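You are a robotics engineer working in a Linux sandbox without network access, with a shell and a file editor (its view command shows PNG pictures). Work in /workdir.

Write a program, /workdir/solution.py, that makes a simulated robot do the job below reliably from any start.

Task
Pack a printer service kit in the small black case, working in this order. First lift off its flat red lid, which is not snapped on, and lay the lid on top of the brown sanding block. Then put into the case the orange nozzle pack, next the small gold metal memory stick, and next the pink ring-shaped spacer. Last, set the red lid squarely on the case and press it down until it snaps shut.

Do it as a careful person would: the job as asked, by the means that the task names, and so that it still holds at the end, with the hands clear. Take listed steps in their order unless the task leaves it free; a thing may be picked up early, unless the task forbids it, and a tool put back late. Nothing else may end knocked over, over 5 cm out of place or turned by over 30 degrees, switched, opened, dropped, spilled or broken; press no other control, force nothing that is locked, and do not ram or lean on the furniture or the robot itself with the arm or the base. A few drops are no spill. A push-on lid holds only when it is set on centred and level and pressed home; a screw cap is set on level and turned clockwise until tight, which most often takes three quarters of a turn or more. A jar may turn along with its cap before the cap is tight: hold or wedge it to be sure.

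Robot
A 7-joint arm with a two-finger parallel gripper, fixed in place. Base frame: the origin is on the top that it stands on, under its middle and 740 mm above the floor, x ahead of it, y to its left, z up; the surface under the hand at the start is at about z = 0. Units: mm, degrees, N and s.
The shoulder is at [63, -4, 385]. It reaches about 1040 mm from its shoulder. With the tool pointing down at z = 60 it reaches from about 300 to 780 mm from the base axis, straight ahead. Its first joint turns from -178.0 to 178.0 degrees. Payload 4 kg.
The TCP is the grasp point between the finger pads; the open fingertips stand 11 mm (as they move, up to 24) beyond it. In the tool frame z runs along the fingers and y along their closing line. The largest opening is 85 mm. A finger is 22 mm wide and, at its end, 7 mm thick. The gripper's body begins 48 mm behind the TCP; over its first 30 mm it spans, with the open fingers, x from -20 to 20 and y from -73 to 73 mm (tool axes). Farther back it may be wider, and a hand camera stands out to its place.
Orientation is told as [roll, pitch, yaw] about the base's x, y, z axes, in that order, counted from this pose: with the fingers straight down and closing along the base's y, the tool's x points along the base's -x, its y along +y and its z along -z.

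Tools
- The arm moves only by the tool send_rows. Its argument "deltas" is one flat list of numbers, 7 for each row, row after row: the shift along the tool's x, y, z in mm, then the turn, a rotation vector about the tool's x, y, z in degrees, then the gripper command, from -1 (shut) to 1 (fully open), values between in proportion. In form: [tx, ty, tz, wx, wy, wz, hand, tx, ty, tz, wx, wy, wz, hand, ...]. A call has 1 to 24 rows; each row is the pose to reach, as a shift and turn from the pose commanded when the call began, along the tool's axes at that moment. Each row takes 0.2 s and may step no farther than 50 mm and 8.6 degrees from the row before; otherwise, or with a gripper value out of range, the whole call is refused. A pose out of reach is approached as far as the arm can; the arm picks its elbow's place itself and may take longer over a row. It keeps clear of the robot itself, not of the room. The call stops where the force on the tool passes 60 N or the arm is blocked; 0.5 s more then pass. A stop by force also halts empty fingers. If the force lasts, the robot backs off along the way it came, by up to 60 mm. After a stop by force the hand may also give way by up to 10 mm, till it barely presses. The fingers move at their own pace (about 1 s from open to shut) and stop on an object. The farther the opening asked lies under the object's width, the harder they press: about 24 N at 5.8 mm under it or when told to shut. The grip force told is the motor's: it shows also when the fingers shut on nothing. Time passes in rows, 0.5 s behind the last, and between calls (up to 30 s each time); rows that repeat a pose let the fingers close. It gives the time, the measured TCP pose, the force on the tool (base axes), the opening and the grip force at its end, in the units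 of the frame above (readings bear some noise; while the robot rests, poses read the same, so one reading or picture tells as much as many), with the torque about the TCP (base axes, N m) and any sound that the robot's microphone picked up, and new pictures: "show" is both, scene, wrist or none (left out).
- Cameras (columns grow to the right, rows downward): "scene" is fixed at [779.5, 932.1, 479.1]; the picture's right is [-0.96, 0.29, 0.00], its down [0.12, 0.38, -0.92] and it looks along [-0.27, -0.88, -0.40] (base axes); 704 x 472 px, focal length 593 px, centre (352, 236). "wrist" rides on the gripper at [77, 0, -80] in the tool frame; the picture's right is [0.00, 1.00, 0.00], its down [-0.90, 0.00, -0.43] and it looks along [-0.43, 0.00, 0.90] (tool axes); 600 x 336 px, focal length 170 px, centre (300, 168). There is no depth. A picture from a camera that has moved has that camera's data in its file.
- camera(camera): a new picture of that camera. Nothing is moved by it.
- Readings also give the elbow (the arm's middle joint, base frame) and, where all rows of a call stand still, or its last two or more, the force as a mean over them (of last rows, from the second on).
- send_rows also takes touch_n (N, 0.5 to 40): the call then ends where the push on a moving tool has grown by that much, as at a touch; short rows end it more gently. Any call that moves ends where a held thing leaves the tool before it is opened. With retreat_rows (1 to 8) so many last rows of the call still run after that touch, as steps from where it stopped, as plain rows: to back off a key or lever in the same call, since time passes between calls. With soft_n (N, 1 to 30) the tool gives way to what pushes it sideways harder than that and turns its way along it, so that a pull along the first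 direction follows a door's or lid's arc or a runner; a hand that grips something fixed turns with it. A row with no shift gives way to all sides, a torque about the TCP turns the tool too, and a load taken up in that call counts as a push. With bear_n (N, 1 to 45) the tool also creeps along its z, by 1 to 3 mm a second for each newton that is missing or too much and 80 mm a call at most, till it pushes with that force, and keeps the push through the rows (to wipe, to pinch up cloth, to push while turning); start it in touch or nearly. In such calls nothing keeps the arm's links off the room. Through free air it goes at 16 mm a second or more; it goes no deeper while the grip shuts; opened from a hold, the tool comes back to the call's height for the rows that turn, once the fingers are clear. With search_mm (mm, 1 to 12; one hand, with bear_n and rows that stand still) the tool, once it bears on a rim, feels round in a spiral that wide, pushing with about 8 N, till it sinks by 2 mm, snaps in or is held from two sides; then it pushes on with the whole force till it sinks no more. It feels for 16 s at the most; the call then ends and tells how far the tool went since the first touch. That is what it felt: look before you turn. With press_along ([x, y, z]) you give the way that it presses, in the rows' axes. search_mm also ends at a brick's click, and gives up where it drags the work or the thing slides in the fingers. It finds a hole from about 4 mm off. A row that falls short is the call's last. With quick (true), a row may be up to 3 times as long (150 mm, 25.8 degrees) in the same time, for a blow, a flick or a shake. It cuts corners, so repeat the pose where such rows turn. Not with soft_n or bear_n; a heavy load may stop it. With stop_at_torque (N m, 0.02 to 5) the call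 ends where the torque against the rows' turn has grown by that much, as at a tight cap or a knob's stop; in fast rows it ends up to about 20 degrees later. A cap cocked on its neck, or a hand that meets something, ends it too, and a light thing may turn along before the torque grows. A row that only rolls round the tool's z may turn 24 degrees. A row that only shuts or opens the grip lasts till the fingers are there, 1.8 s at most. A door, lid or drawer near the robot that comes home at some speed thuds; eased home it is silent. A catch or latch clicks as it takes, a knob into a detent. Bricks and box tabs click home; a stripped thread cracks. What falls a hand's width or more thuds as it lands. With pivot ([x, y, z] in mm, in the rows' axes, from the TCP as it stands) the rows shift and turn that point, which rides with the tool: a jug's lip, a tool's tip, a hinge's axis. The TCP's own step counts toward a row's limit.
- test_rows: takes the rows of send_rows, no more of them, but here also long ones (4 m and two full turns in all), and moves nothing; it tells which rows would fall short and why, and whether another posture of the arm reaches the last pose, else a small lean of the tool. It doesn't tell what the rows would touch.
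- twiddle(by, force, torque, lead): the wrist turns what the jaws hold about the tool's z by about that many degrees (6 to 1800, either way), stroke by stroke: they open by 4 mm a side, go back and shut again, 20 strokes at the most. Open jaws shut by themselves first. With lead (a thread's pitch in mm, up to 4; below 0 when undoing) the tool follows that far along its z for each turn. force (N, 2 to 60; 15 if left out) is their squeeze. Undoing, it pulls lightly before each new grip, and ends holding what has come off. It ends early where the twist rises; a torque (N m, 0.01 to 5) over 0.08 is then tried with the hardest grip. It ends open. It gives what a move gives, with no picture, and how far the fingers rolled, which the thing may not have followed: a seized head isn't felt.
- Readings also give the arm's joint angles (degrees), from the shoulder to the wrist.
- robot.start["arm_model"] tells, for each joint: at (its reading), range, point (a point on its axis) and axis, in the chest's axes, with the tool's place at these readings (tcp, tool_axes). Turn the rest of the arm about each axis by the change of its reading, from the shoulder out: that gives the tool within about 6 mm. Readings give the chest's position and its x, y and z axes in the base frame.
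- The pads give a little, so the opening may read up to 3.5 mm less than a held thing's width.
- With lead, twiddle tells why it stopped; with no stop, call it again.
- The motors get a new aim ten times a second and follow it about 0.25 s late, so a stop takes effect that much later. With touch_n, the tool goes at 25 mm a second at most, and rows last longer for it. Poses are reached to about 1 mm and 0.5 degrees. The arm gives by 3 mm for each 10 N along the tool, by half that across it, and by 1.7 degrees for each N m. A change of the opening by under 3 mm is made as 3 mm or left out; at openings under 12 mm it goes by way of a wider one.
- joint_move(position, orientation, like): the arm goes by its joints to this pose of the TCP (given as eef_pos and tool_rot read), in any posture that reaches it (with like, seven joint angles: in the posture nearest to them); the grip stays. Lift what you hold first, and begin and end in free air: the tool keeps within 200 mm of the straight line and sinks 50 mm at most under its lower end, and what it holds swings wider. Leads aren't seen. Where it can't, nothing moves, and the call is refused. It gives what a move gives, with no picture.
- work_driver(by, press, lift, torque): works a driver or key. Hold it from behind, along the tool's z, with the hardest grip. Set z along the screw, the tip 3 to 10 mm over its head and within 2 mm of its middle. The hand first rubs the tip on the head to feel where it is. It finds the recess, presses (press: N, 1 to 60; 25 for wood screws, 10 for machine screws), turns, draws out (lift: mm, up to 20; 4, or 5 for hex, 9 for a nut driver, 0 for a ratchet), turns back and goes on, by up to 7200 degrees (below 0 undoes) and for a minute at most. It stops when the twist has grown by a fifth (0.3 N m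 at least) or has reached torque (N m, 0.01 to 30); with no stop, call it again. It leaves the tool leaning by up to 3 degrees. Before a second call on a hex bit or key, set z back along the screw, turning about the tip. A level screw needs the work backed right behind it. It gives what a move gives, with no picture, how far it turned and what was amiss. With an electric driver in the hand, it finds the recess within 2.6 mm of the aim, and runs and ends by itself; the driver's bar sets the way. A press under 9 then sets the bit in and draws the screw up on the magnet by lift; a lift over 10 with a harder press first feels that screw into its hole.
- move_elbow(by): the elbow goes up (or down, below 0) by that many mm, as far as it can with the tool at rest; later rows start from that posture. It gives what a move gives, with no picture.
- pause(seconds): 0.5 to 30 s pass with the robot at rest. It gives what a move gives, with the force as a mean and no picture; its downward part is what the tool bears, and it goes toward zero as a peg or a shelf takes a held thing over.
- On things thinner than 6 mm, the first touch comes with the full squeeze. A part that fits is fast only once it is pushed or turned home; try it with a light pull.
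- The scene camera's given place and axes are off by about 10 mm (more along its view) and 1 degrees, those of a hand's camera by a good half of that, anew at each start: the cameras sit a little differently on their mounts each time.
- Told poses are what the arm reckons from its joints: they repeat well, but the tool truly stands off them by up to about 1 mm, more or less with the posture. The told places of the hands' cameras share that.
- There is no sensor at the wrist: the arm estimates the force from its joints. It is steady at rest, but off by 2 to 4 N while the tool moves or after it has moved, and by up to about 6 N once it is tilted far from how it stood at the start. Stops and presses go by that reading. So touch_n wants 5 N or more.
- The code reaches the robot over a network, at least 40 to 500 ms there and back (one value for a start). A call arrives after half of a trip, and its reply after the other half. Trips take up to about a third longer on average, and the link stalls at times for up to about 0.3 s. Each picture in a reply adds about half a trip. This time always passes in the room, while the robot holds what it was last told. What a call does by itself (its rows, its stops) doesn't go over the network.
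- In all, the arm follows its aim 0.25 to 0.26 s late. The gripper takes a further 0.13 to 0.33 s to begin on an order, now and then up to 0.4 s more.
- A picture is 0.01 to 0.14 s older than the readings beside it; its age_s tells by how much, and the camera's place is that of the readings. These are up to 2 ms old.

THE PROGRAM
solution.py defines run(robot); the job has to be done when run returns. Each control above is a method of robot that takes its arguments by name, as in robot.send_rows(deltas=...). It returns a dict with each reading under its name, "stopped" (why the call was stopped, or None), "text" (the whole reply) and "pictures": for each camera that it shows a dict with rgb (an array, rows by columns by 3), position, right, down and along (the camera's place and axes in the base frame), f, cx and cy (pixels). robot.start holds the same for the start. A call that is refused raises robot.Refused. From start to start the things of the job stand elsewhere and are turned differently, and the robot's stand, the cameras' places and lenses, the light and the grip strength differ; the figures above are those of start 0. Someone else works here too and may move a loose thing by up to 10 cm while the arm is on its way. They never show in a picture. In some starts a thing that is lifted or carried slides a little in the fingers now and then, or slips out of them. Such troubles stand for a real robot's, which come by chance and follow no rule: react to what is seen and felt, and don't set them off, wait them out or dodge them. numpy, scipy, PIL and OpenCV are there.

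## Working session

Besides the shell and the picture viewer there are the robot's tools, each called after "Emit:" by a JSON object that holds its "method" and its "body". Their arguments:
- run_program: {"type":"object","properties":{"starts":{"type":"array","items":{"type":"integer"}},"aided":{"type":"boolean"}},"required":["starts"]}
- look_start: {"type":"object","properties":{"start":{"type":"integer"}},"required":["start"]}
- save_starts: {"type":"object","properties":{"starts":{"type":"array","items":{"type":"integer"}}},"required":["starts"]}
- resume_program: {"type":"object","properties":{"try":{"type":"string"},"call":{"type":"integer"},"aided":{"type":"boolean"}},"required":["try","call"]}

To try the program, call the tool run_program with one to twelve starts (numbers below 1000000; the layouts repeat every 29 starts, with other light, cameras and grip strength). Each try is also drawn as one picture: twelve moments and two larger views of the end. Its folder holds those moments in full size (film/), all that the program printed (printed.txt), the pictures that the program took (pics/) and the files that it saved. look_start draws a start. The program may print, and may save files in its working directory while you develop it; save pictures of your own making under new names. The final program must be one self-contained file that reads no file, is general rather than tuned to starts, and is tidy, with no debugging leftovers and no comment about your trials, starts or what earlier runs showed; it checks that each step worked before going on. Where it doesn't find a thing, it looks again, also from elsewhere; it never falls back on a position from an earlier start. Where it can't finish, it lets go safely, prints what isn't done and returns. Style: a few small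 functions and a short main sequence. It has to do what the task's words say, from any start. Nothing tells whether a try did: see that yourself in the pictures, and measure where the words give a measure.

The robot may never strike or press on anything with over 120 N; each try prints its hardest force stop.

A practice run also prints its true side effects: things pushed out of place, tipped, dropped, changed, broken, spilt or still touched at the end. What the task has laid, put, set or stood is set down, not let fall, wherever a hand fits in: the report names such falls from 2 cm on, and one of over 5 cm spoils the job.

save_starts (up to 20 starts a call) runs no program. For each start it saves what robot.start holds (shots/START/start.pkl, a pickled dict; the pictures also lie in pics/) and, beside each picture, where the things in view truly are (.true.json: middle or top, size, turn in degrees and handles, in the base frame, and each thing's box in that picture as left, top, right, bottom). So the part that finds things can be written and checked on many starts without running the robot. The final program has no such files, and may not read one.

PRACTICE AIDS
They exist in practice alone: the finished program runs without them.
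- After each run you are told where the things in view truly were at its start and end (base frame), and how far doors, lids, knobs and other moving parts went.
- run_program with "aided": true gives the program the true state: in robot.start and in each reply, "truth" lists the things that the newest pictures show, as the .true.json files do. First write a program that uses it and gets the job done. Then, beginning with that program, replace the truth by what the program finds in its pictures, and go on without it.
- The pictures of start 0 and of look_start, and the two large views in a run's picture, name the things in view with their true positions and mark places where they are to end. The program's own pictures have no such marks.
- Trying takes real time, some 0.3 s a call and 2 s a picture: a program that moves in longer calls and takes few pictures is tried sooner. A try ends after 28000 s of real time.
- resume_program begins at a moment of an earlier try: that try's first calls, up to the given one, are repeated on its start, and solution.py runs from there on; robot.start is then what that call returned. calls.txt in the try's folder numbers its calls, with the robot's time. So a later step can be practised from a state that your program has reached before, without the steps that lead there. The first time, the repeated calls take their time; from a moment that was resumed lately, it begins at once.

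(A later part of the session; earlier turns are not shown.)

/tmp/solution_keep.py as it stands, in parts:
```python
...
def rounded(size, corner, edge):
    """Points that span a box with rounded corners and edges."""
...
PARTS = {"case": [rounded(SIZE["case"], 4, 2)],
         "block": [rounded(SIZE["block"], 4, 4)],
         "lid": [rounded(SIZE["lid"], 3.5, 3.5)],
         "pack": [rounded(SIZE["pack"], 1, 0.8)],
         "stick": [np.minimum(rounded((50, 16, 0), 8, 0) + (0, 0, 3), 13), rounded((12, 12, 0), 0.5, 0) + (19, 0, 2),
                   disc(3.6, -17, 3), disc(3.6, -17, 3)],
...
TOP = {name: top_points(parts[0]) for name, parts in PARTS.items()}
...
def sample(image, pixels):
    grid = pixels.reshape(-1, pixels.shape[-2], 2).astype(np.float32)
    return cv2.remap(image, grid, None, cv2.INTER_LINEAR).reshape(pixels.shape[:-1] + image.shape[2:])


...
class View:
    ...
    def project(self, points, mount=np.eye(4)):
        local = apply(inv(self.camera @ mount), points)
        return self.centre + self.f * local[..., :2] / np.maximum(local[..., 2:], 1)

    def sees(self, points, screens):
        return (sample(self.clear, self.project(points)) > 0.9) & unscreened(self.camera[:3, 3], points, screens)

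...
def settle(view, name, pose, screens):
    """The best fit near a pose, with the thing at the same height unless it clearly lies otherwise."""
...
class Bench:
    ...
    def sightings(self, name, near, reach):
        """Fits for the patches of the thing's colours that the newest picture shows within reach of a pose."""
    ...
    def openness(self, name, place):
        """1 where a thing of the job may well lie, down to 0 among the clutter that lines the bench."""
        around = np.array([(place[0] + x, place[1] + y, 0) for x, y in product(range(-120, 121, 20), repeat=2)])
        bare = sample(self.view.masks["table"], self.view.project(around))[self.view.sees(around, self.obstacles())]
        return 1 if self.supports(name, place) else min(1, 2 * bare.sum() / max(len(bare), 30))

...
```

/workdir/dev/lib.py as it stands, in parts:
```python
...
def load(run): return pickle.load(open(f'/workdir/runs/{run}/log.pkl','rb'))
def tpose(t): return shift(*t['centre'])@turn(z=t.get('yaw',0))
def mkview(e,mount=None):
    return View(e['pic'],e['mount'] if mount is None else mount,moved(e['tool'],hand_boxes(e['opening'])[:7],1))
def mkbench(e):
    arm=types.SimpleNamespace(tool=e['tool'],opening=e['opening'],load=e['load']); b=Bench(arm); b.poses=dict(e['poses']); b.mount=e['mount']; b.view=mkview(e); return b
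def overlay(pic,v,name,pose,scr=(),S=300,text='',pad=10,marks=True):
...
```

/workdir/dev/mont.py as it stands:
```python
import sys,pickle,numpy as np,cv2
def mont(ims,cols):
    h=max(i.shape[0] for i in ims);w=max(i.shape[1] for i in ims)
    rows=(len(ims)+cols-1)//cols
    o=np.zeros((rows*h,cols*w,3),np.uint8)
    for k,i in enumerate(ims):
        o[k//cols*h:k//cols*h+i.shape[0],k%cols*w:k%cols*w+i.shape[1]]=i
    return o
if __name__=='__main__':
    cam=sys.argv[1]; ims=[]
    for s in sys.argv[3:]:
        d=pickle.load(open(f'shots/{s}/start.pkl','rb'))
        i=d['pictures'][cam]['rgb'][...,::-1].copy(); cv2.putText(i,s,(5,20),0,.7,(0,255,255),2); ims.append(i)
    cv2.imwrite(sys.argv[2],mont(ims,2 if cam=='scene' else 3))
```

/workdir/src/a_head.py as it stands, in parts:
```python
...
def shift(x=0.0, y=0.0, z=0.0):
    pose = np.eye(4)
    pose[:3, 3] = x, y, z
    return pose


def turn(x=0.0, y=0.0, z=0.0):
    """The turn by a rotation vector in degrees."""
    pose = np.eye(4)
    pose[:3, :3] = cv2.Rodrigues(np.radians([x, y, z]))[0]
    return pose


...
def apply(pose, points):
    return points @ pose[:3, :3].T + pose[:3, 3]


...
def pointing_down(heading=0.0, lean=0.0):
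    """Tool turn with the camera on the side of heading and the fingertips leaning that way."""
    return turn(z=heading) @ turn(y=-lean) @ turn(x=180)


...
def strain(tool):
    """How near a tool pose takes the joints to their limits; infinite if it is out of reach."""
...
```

```bash
cd /workdir; grep -n -A200 "DROP lid" runs/019_start21/events.txt | cut -c1-150 | head -50; cd dev; python3 - <<'E'
from lib import *
L=load('019_start21'); print(len(L)); e=L[-1]
for n,t in e['truth'].items(): print(n,t)
cv2.imwrite('/tmp/o.png',mont([x['pic']['rgb'][...,::-1] for x in L[-3:]],3))
E
```

```text
77:97 DROP lid [534. 206.  91.]
78-98 #51 send_rows [534.2, 205.3, 104.0] [23, 49, 0, 92, 1, 39, 88] w70.0/0.1 F[-0.1, 0.4, -0.4] None None
79-100 #52 send_rows [534.1, 205.3, 104.0] [23, 49, 0, 92, 1, 39, 88] w0.0/18.5 F[-0.1, 0.6, -0.3] None None
80-100 RETRY the lid slipped out
81-101 #53 send_rows [534.2, 205.3, 104.0] [23, 49, 0, 92, 1, 39, 88] w8.1/0.0 F[-0.1, 0.5, -0.6] None None
82-102 #54 send_rows [534.1, 205.1, 109.7] [23, 49, -1, 92, 1, 39, 88] w8.1/0.1 F[0.7, 0.4, 0.4] None None
83-108 #55 joint_move [384.3, 287.9, 249.8] [44, 17, 0, 128, 16, 11, -21] w8.1/0.0 F[0.9, 0.0, -0.1] None None
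84-pic 21 wrist
85-112 #57 joint_move [509.1, 250.6, 230.3] [37, 39, 1, 86, 14, 58, -23] w8.1/0.2 F[0.3, 0.6, -0.7] None None
86-pic 22 wrist
87-112 fit lid 0.99 [-1.1, -0.1, 0.0] moved 1
88-114 #59 joint_move [519.5, 229.3, 122.7] [34, 48, 1, 91, 17, 43, -25] w8.1/0.1 F[2.0, 0.2, -0.5] None None
89-pic 23 wrist
90-114 fit lid 0.99 [-0.9, -0.4, 0.0] moved 0
91-114 confirm lid [533. 206.   6.] True pic 23
92-114 grip lid None
93-114 grip lid (112, 85, 2.0, array([532., 206.,  -5.]), 0)
94-119 #61 send_rows [519.7, 229.2, 123.2] [34, 48, 1, 91, 17, 43, -25] w84.8/0.1 F[1.9, -0.3, -0.2] None None
95-122 #62 joint_move [531.8, 205.5, 96.5] [23, 50, 0, 92, 1, 38, -1] w84.8/0.0 F[-0.7, 0.6, -0.1] None None
96-pic 24 wrist
97-122 fit lid 0.99 [-0.9, -0.4, 0.0] moved 0
98-122 grip lid (112, 85, 2.0, array([532., 206.,  -5.]), 0)
99-124 #64 send_rows [531.7, 205.5, 96.4] [23, 50, 0, 92, 1, 38, -1] w84.8/0.0 F[-0.8, 0.6, 0.0] None None
100-124 #65 send_rows [532.8, 205.7, 96.4] [23, 50, -1, 92, 0, 37, -1] w84.8/0.0 F[0.7, 0.4, -0.2] None None
101-129 #66 send_rows [532.1, 205.4, 22.4] [23, 59, -1, 92, 1, 30, -1] w85.1/0.8 F[0.4, 0.6, 1.2] stopped in row 20: the force on the tool changed by 
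102-130 #67 send_rows [532.4, 205.2, 22.3] [23, 59, 0, 92, 1, 30, -1] w85.1/0.1 F[0.6, 0.5, 1.0] stopped in row 3: the force on the tool changed by as
103-130 RETRY the fingers met something beside the lid
104-132 #68 send_rows [532.2, 205.0, 22.3] [23, 58, 0, 92, 1, 30, -1] w85.1/0.0 F[1.4, 1.0, 1.8] None None
105-134 #69 send_rows [532.4, 205.6, 95.0] [23, 50, -1, 92, 1, 38, -1] w84.8/0.1 F[0.2, 0.3, -1.6] None None
106-134 grip lid None
107-134 grip lid (112, 85, 2.0, array([532., 206.,  -5.]), 0)
108-137 #70 send_rows [532.3, 205.5, 94.5] [23, 50, -1, 92, 1, 38, -1] w84.8/0.2 F[0.3, 0.3, -1.5] None None
109-138 #71 joint_move [532.5, 205.4, 95.8] [23, 50, -1, 92, 1, 38, -1] w84.8/0.0 F[1.0, 0.3, -0.8] None None
110-pic 25 wrist
111-138 fit lid 0.99 [-1.0, -0.5, 0.0] moved 1
112-138 grip lid (112, 85, 2.0, array([532., 204.,  -5.]), 0)
113-140 #73 send_rows [532.4, 205.4, 95.7] [23, 50, -1, 92, 1, 38, -1] w84.8/0.1 F[1.0, 0.2, -0.9] None None
114-140 #74 send_rows [531.9, 204.7, 96.5] [23, 50, -1, 92, 1, 38, -1] w84.8/0.1 F[-0.1, 0.6, -1.3] None None
115-145 #75 send_rows [532.3, 204.7, 22.4] [23, 58, 0, 92, 1, 30, -1] w85.1/0.1 F[0.0, 0.4, 1.5] stopped in row 20: the force on the tool changed by a
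116-146 #76 send_rows [532.4, 204.5, 22.4] [23, 58, 0, 92, 1, 30, -1] w85.1/0.2 F[0.0, 0.8, 1.6] stopped in row 2: the force on the tool changed by as
117-146 RETRY the fingers met something beside the lid
118-147 #77 send_rows [532.4, 204.5, 22.4] [23, 58, 0, 92, 1, 30, -1] w85.1/0.3 F[0.1, 0.6, 1.2] None None
119-149 #78 send_rows [532.0, 204.2, 95.3] [23, 50, -1, 92, 1, 37, -1] w84.8/0.1 F[0.2, 0.0, -0.3] None None
120-149 grip lid None
121-149 grip lid None
122-153 #79 send_rows [531.6, 205.1, 176.7] [23, 42, -1, 90, 1, 48, -1] w84.8/0.0 F[1.1, 0.3, 0.4] None None
26
lid {'name': 'fuse case lid', 'centre': [533.0, 205.0, 6.0], 'size': [112.0, 62.0, 12.0], 'yaw': -68.0, 'tilt': 0, 'foot_top_z': [0.0, 12.0]}
block {'name': 'sanding block', 'centre': [466.0, 179.0, 15.0], 'size': [110.0, 62.0, 30.0], 'yaw': 112.0, 'tilt': 0, 'foot_top_z': [0.0, 30.0]}
pack {'name': 'nozzle pack', 'centre': [746.0, 490.0, 9.0], 'size': [80.0, 40.0, 18.0], 'yaw': -111.0, 'tilt': 0, 'foot_top_z': [0.0, 18.0]}
case {'name': 'fuse case', 'centre': [449.0, 361.0, 30.0], 'size': [110.0, 60.0, 60.0], 'yaw': 180.0, 'tilt': 0, 'foot_top_z': [0.0, 60.0]}
stick {'name': 'metal memory stick', 'centre': [333.0, 313.0, 3.0], 'size': [50.0, 16.0, 6.0], 'yaw': -159.0, 'tilt': 0, 'foot_top_z': [0.0, 6.0]}
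spacer {'name': 'pink printed spacer', 'centre': [310.0, 382.0, 10.0], 'size': [22.0, 22.0, 20.0], 'yaw': 93.0, 'tilt': 0, 'foot_top_z': [0.0, 20.0]}
```

View /tmp/o.png

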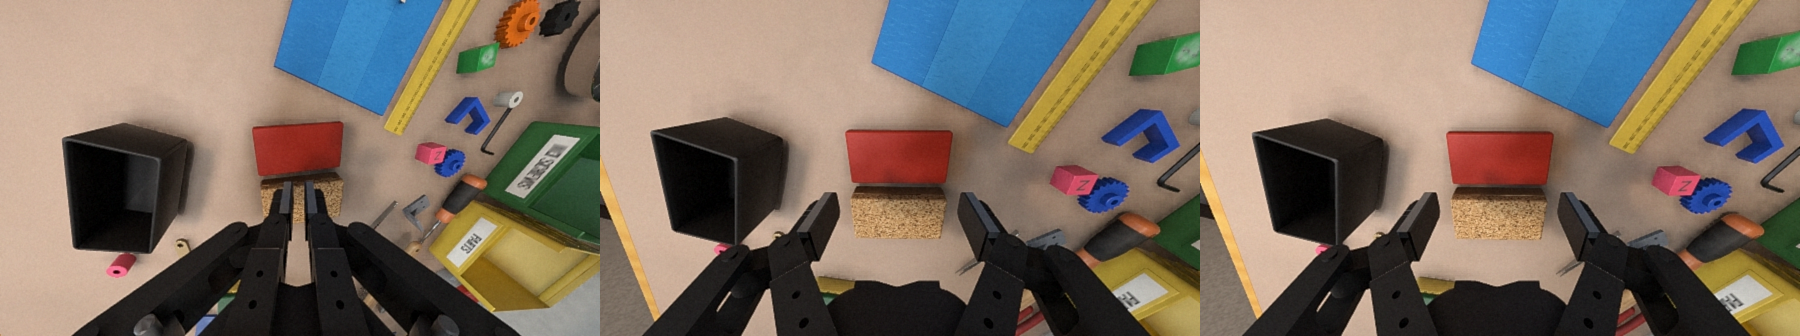

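```bash
cd /workdir/dev; python3 - <<'E'
from lib import *
ims=[]
for r in ('019_start4','019_start9'):
    L=load(r); t=L[-1]['truth']['pack']; print(t)
    c=[]
    for k,e in enumerate(L):
        s=e['seen'].get('pack')
        if s and s['centre'][2]>15 and not e['load']:
            v=mkview(e); p=np.array([s['centre']],float)
            if v.sees(p,[])[0]: c.append((k,round(norm(v.camera[:3,3]-p[0])),v,e,p))
    print([(a[0],a[1]) for a in c])
    for k,d,v,e,p in c[:12]:
        q=v.project(p)[0]; r_=170*70/d; S=200; kk=S/2/r_
        A=np.array([[kk,0,S/2-q[0]*kk],[0,kk,S/2-q[1]*kk]])
        im=cv2.warpAffine(e['pic']['rgb'][...,::-1].copy(),A,(S,S),flags=cv2.INTER_CUBIC)
        m=cv2.warpAffine(v.masks['pack'],A,(S,S),flags=cv2.INTER_NEAREST)>0
        cs,_=cv2.findContours(m.astype(np.uint8),cv2.RETR_LIST,cv2.CHAIN_APPROX_NONE); cv2.drawContours(im,cs,-1,(0,255,0),1)
        cv2.putText(im,f'{k} {d}',(3,14),0,.45,(0,255,255),1); ims.append(im)
cv2.imwrite('/tmp/o.png',mont(ims,8))
E
grep -h "block" ../runs/019_start9/events.txt | head -20
```

```text
{'name': 'nozzle pack', 'centre': [640.0, -161.0, 20.0], 'size': [80.0, 40.0, 18.0], 'yaw': 3.0, 'tilt': 90, 'foot_top_z': [0.0, 40.0]}
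[(28, 329), (29, 275), (30, 275), (31, 210), (32, 218), (33, 327), (34, 327), (35, 363), (36, 403), (37, 306), (38, 306), (39, 206), (40, 380), (41, 309), (43, 335), (44, 308), (45, 422), (46, 408), (47, 318), (48, 326)]
{'name': 'nozzle pack', 'centre': [497.0, 234.0, 40.0], 'size': [80.0, 40.0, 18.0], 'yaw': 82.0, 'tilt': 90, 'foot_top_z': [0.0, 80.0]}
[(39, 316), (40, 338), (41, 282), (42, 173), (43, 282), (45, 317), (47, 347), (48, 357), (49, 293), (50, 289)]
51 fit block 0.48 [-1.4, 3.6, 0.0] moved 11
53 fit block 0.4 [-1.2, 3.4, 0.0] moved 0
53 confirm block [423.  88.  15.] False pic 9
56 fit block 0.51 [-1.1, 3.3, 0.0] moved 11
58 fit block 0.42 [-0.9, 3.2, 0.0] moved 0
58 confirm block [423.  88.  15.] False pic 11
81 fit block 0.72 [1.3, 1.0, 0.0] moved 9
83 fit block 0.59 [1.8, 0.1, 0.0] moved 1
83 confirm block [423.  88.  15.] True pic 16
138 fit block 0.69 [0.0, 1.8, 0.0] moved 2
181 fit block 0.67 [0.8, 4.0, 0.0] moved 76
183 fit block 0.57 [-0.2, 2.0, 0.0] moved 2
```

View /tmp/o.png

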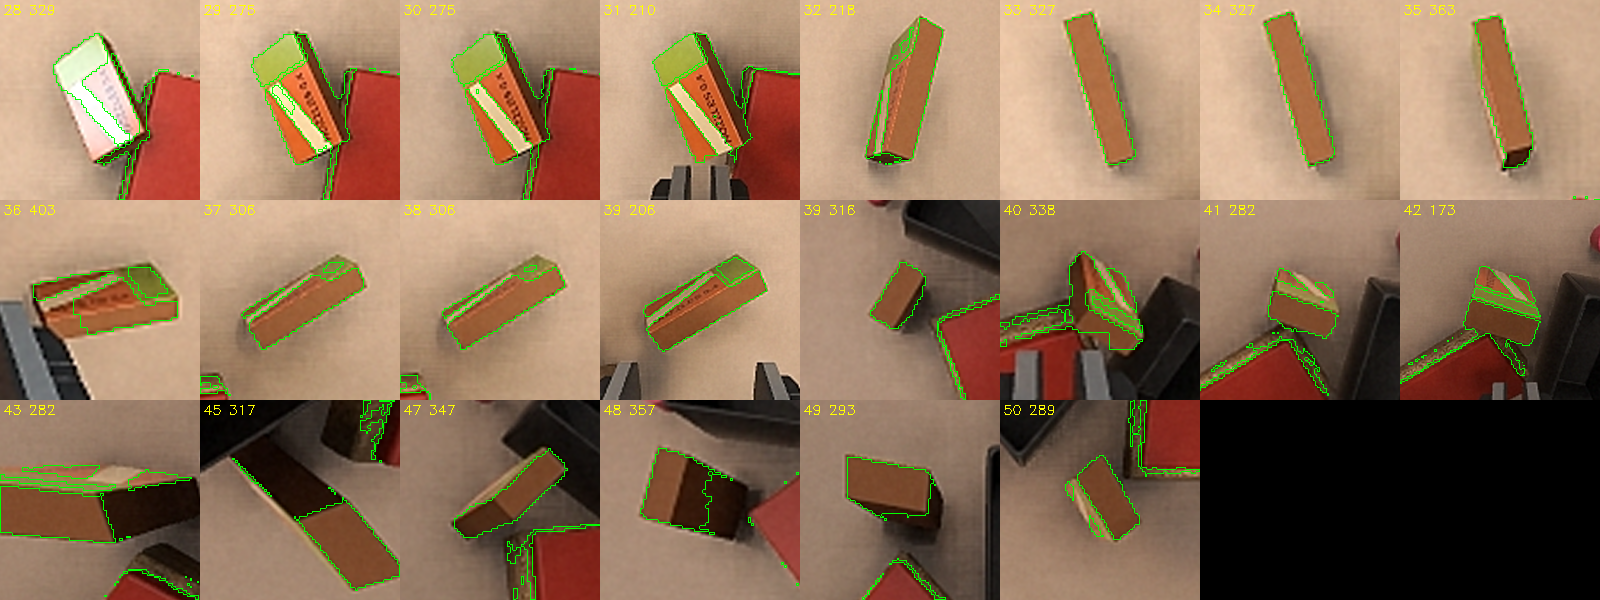

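```bash
cd /workdir; grep -A48 "DROP pack" runs/019_start4/events.txt | grep -v "^pic" | cut -c1-130; cd dev; python3 - <<'E'
from lib import *
L=load('019_start4'); print(L[28]['seen']['pack'])
ims=[]
for r,ks in (('019_start9',(8,9,11,15,16)),('013_start0',(8,9,10,11,12))):
  L=load(r)
  for k in ks:
    e=L[k]; t=e['truth'].get('block')
    if not t: continue
    v=mkview(e); f=settle(v,'block',tpose(t),[]); im=overlay(e['pic'],v,'block',f.pose,text=f'{k} {f.score:.2f} {(f.pose[:3,3]-t["centre"]).round(1)}',S=320)
    top=sample(v.masks['block'],v.project(apply(f.pose,TOP['block']))).mean(); print(k,round(top,2)); ims.append(im)
cv2.imwrite('/tmp/o.png',mont(ims,5))
E
```

```text
147 DROP pack [ 505. -172.  121.]
148 #82 send_rows [514.3, -161.4, 165.6] [-34, 42, 1, 101, -36, 45, -64] w48.3/0.1 F[0.9, 1.5, 1.4] None None
149 #83 send_rows [514.3, -161.4, 165.5] [-34, 42, 1, 101, -36, 45, -64] w0.0/16.1 F[0.8, 1.5, 1.4] None None
149 RETRY the pack slipped out
150 #84 send_rows [514.4, -161.4, 165.5] [-34, 42, 1, 101, -36, 45, -64] w8.1/0.1 F[1.0, 1.5, 1.4] None None
155 #85 joint_move [640.7, -98.6, 224.1] [-11, 36, 0, 96, -6, 27, 8] w8.1/0.0 F[-0.5, -0.9, 0.2] None None
155 fit pack 0.0 [171.3, 50.5, -22.0] moved 8
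155 confirm pack [ 722. -103.    9.] False pic 26
156 #87 joint_move [640.4, -98.8, 223.7] [-11, 36, 0, 96, -6, 27, 8] w8.1/0.1 F[-0.5, -1.0, 0.4] None None
156 fit pack 0.0 [170.1, 49.3, -22.0] moved 6
156 confirm pack [ 722. -103.    9.] False pic 27
159 #89 joint_move [470.9, -91.5, 250.5] [-14, 16, 0, 130, -6, 10, 8] w8.1/0.0 F[-2.4, 1.3, 0.6] None None
162 #91 joint_move [531.0, -132.2, 215.0] [-14, 31, 0, 104, 5, 36, -5] w8.1/0.0 F[0.8, 0.8, 0.2] None None
162 fit pack 0.34 [0.6, -4.1, -42.0] moved 8
162 confirm pack [ 565. -152.  -11.] False pic 29
163 #93 joint_move [531.0, -132.2, 215.3] [-14, 31, 0, 104, 5, 36, -5] w8.1/0.0 F[0.6, 1.0, 0.2] None None
163 fit pack 0.78 [0.6, -0.8, -1.7] moved 41
165 #95 joint_move [539.7, -138.8, 147.3] [-14, 40, 1, 105, 5, 26, -5] w8.1/0.0 F[-0.8, 0.8, 1.0] None None
165 fit pack 0.85 [0.5, -1.0, -1.7] moved 0
165 confirm pack [ 565. -152.  -11.] True pic 31
165 grip pack (40, 48, 1.0, array([ 521., -147.,   60.]), 30)
167 #97 send_rows [539.7, -138.7, 147.5] [-14, 40, 1, 105, 5, 26, -5] w48.1/0.0 F[-0.7, 1.0, 1.0] None None
171 #98 joint_move [521.7, -146.2, 119.2] [-10, 42, 2, 128, -24, -20, 58] w48.1/0.0 F[-0.7, -0.5, -1.0] None None
171 fit pack 0.33 [2.2, -11.2, -11.0] moved 91
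171 not spotted pack pic 32
174 #100 joint_move [553.2, -105.7, 167.8] [-13, 35, 0, 114, -5, 12, 23] w48.1/0.1 F[-0.2, 0.8, 0.1] None None
177 #101 joint_move [529.4, -132.1, 257.2] [-14, 28, 1, 100, 3, 44, -2] w48.1/0.0 F[-0.4, 0.0, -0.7] None None
177 fit pack 0.24 [6.6, 5.3, -11.0] moved 93
177 confirm pack [ 556. -149.   29.] False pic 33
178 #103 joint_move [529.3, -132.0, 256.7] [-14, 28, 1, 100, 3, 44, -2] w48.1/0.1 F[-0.3, 0.0, -0.7] None None
178 fit pack 0.24 [6.0, 4.7, -11.0] moved 92
178 confirm pack [ 556. -149.   29.] False pic 34
181 #105 joint_move [469.5, -97.9, 250.5] [-16, 16, -2, 130, -3, 10, 5] w48.1/0.0 F[0.1, 1.2, 0.6] None None
186 #107 joint_move [520.1, 1.4, 249.8] [-1, 30, -1, 97, 1, 53, 79] w48.1/0.1 F[-1.1, -0.2, 0.5] None None
188 #109 joint_move [589.8, -146.1, 233.5] [-15, 33, -1, 97, 5, 35, 76] w48.1/0.0 F[-1.0, 0.8, 1.1] None None
188 fit pack 0.32 [2.2, 2.4, -8.1] moved 10
188 confirm pack [ 645. -168.   12.] False pic 37
{'name': 'nozzle pack', 'centre': [556.0, -148.0, 31.0], 'size': [80.0, 40.0, 18.0], 'yaw': 9.0, 'tilt': 35, 'foot_top_z': [0.0, 61.0]}
8 1.0
9 0.99
11 0.99
15 1.0
16 1.0
8 0.3
9 0.88
10 1.0
11 0.97
12 0.95
```

View /tmp/o.png

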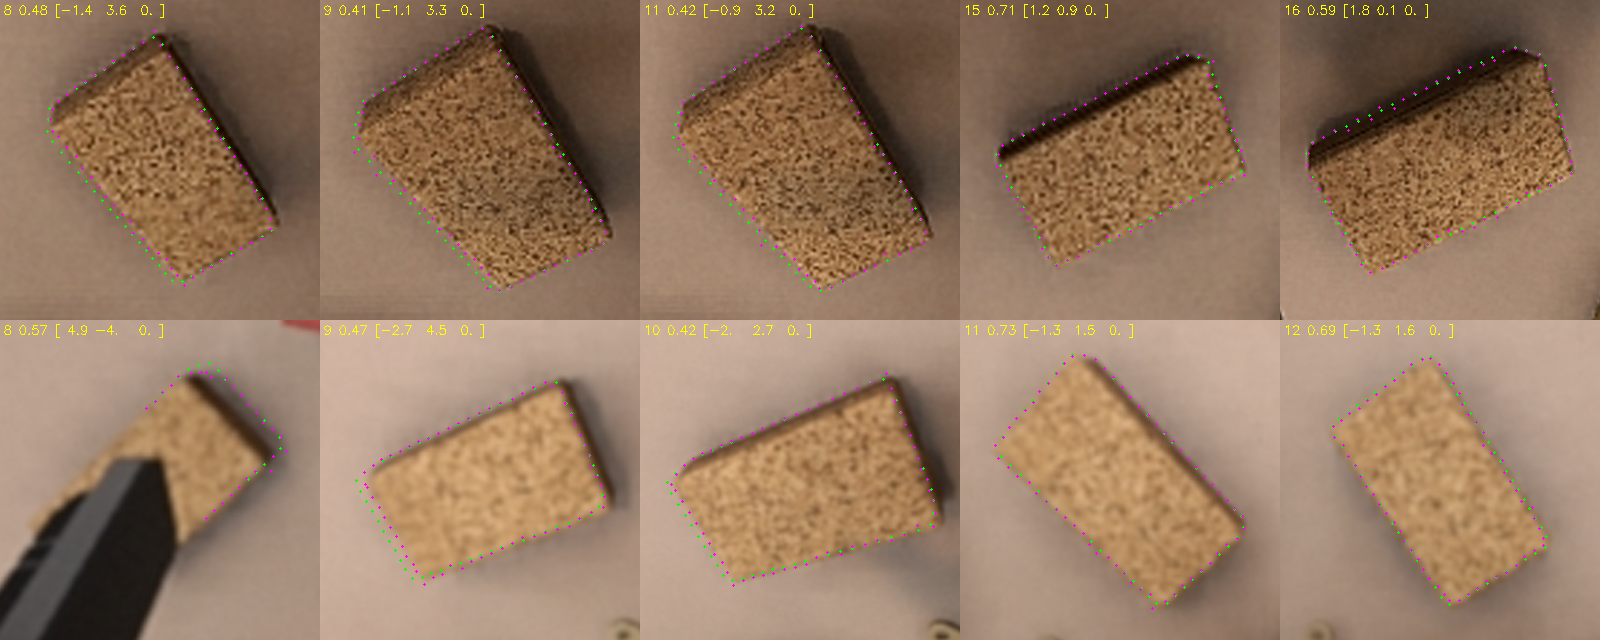

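```bash
cd /workdir/dev; cat > blk.py <<'E'
from lib import *
V=[]
for r in sorted(glob.glob('/workdir/runs/01[2359]_*')):
    if not os.path.exists(r+'/log.pkl'): continue
    L=load(os.path.basename(r)); n=0
    for e in L:
        t=e['seen'].get('block'); l=e['truth'].get('lid')
        if not t or e['load'] or not l or l['centre'][2]<60 or np.allclose(e['mount'],np.eye(4)) or e['t']>130: continue
        v=mkview(e); p=tpose(t)
        if norm(v.camera[:3,3]-p[:3,3])<340 and v.sees(apply(p,PARTS['block'][0]),[]).mean()>0.98 and n<3: V.append((v,p)); n+=1
print(len(V))
for size,c,ed in (((110,62,30),4,4),((110,62,30),2,2),((109,61,30),3,3),((108,60,30),2,2),((108,60,30),4,4),((108,60,30),1,1),((107,59,30),2,2)):
    PARTS['block']=[rounded(size,c,ed)]
    F=[settle(v,'block',p,[]) for v,p in V]; s=np.array([f.score for f in F]); d=np.array([norm((f.pose-p)[:2,3]) for f,(v,p) in zip(F,V)])
    print(size,c,ed,np.percentile(s,[0,5,25,50,75]).round(2),np.percentile(d,[50,90,100]).round(1))
E
OMP_NUM_THREADS=1 python3 blk.py
```

```text
75
(110, 62, 30) 4 4 [0.3  0.42 0.62 0.68 0.72] [1.4 2.5 5.2]
(110, 62, 30) 2 2 [0.3  0.42 0.56 0.65 0.73] [1.3 2.3 4.4]
(109, 61, 30) 3 3 [0.3  0.43 0.63 0.68 0.71] [1.6 2.6 4.9]
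(108, 60, 30) 2 2 [0.27 0.43 0.63 0.68 0.71] [1.7 2.6 4.8]
(108, 60, 30) 4 4 [0.27 0.41 0.54 0.59 0.67] [ 2.   3.4 10.2]
(108, 60, 30) 1 1 [0.28 0.43 0.64 0.7  0.74] [1.5 2.6 5.1]
(107, 59, 30) 2 2 [0.27 0.47 0.56 0.62 0.68] [ 1.8  3.1 10.4]
```

```bash
cd /workdir/dev; cat > blk2.py <<'E'
from lib import *
F=[];T=[];ims=[]
for r in sorted(glob.glob('/workdir/runs/01[359]_*')):
    if not os.path.exists(r+'/log.pkl'): continue
    L=load(os.path.basename(r))
    for e in L[7:16:2]:
        t=e['truth'].get('block'); 
        if not t or e['load'] or np.allclose(e['mount'],np.eye(4)) or e['t']>100: continue
        b=mkbench(e); b.poses.pop('block',None)
        for f in b.sightings('block',b.view.camera,480):
            o=b.openness('block',f.pose[:,3])
            if norm(f.pose[:2,3]-t['centre'][:2])>30: F.append((round(f.score,2),round(o,2),overlay(e['pic'],b.view,'block',f.pose,S=160,text=f'{f.score:.2f} {o:.2f}')))
            else: T.append((round(f.score,2),round(o,2)))
F.sort(key=lambda a:-a[0]); print(len(F),[a[:2] for a in F[:15]]); T=np.array(T); print(len(T),np.percentile(T,[0,5,25,50],axis=0))
cv2.imwrite('/tmp/o.png',mont([a[2] for a in F[:10]],10))
E
OMP_NUM_THREADS=1 python3 blk2.py
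```

```text
108 [(np.float64(0.67), np.float32(0.51)), (np.float64(0.64), 1), (np.float64(0.51), np.float32(0.54)), (np.float64(0.36), 1), (np.float64(0.35), np.float32(0.9)), (np.float64(0.34), 1), (np.float64(0.34), np.float32(0.92)), (np.float64(0.33), np.float32(0.64)), (np.float64(0.32), np.float32(0.91)), (np.float64(0.31), np.float32(0.54)), (np.float64(0.3), np.float32(0.28)), (np.float64(0.29), np.float32(0.93)), (np.float64(0.28), np.float32(0.97)), (np.float64(0.28), np.float32(0.71)), (np.float64(0.27), np.float32(0.77))]
94 [[0.         0.56999999]
 [0.4165     0.82949998]
 [0.63       1.        ]
 [0.69       1.        ]]
```

View /tmp/o.png

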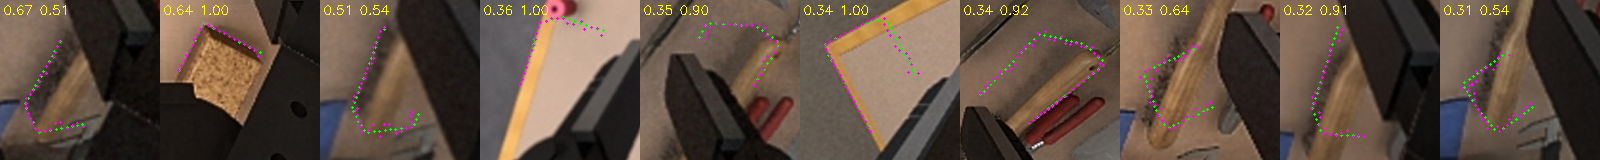

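```bash
cd /workdir/dev; cat > cover.py <<'E'
from lib import *
e=load('019_start22')[9]; v=mkview(e,np.eye(4)); cam=inv(e['tool'])@v.camera
G=np.array([(x,y,5) for x in range(-20,960,25) for y in range(-60,580,25) if np.hypot(x,y)>260],float)
def tool(b,sw,re,ro,le): return turn(z=b+sw)@shift(re,0,250)@pointing_down(ro,le)
def cov(b,L):
    t=tool(b,*L); v.camera=t@cam; d=G-v.camera[:3,3]; ok=norm(d[:,:2],axis=1)<430
    for o in ((25,0,0),(-25,0,0),(0,25,0),(0,-25,0)): ok&=v.sees(G+o,[])&(apply(inv(v.camera),G)[:,2]>0)
    return ok
B=(5,15,25,33,41)
def safe(L):
    for m in (1,-1):
        l=(m*L[0],L[1],m*L[2],L[3]); t=tool(5,*l)
        if strain(t)>2.5 or min(t[1,3],apply(t,np.array([0,0,-310.]))[1])<-150: return False
    return True
C=[L for L in product((0,8,15,22,-8,-15),(380,420,480,560,640,700),(0,45,70,90),(0,12,25,40)) if safe(L)]
print(len(C))
def pair(L): return [L] if L[0]==0 and L[2]==0 else [L,(-L[0],L[1],-L[2],L[3])]
M={L:sum(np.array([cov(b,l) for b in B]).astype(int) for l in pair(L)) for L in C}
old=[(0,480,0,25),(12,520,80,0),(-12,520,-80,0),(0,640,0,25),(15,420,0,25),(-15,420,0,25),(-12,560,80,0),(12,560,-80,0)]
o=sum(np.array([cov(b,l) for b in B]).astype(int) for l in old); print('old',(o>0).mean(1).round(2),(o>1).mean(1).round(2))
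tot=np.zeros((len(B),len(G)),int); 
for k in range(7):
    L=max(C,key=lambda L:((1-0.25**(tot+M[L])).sum()-(1-0.25**tot).sum())/len(pair(L))) if k else (0,480,0,25)
    tot+=M[L]; print(L,(tot>0).mean(1).round(2),(tot>1).mean(1).round(2))
print(G[(tot==0).any(0)][::4,:2].astype(int).tolist())
E
OMP_NUM_THREADS=1 python3 cover.py
```

```text
411
old [0.77 0.86 0.89 0.89 0.85] [0.63 0.75 0.79 0.76 0.74]
(0, 480, 0, 25) [0.43 0.5  0.55 0.54 0.5 ] [0. 0. 0. 0. 0.]
(0, 700, 0, 25) [0.6  0.72 0.74 0.72 0.64] [0.22 0.25 0.27 0.24 0.22]
(0, 380, 0, 0) [0.71 0.85 0.9  0.89 0.83] [0.36 0.41 0.44 0.44 0.41]
(22, 480, 70, 25) [0.9  0.98 0.98 0.97 0.93] [0.55 0.64 0.7  0.71 0.68]
(0, 700, 0, 40) [0.9  0.98 0.99 0.98 0.93] [0.68 0.81 0.85 0.84 0.79]
(15, 640, 90, 40) [0.93 0.99 1.   1.   0.98] [0.8  0.9  0.93 0.95 0.92]
(22, 380, 45, 25) [0.96 1.   1.   1.   0.98] [0.9  0.98 0.98 0.97 0.93]
[[-20, 440], [-20, 540], [5, 515], [30, 540], [80, 565], [305, 565], [880, -35], [905, -10], [930, -35], [930, 540], [955, -10], [955, 490]]
```

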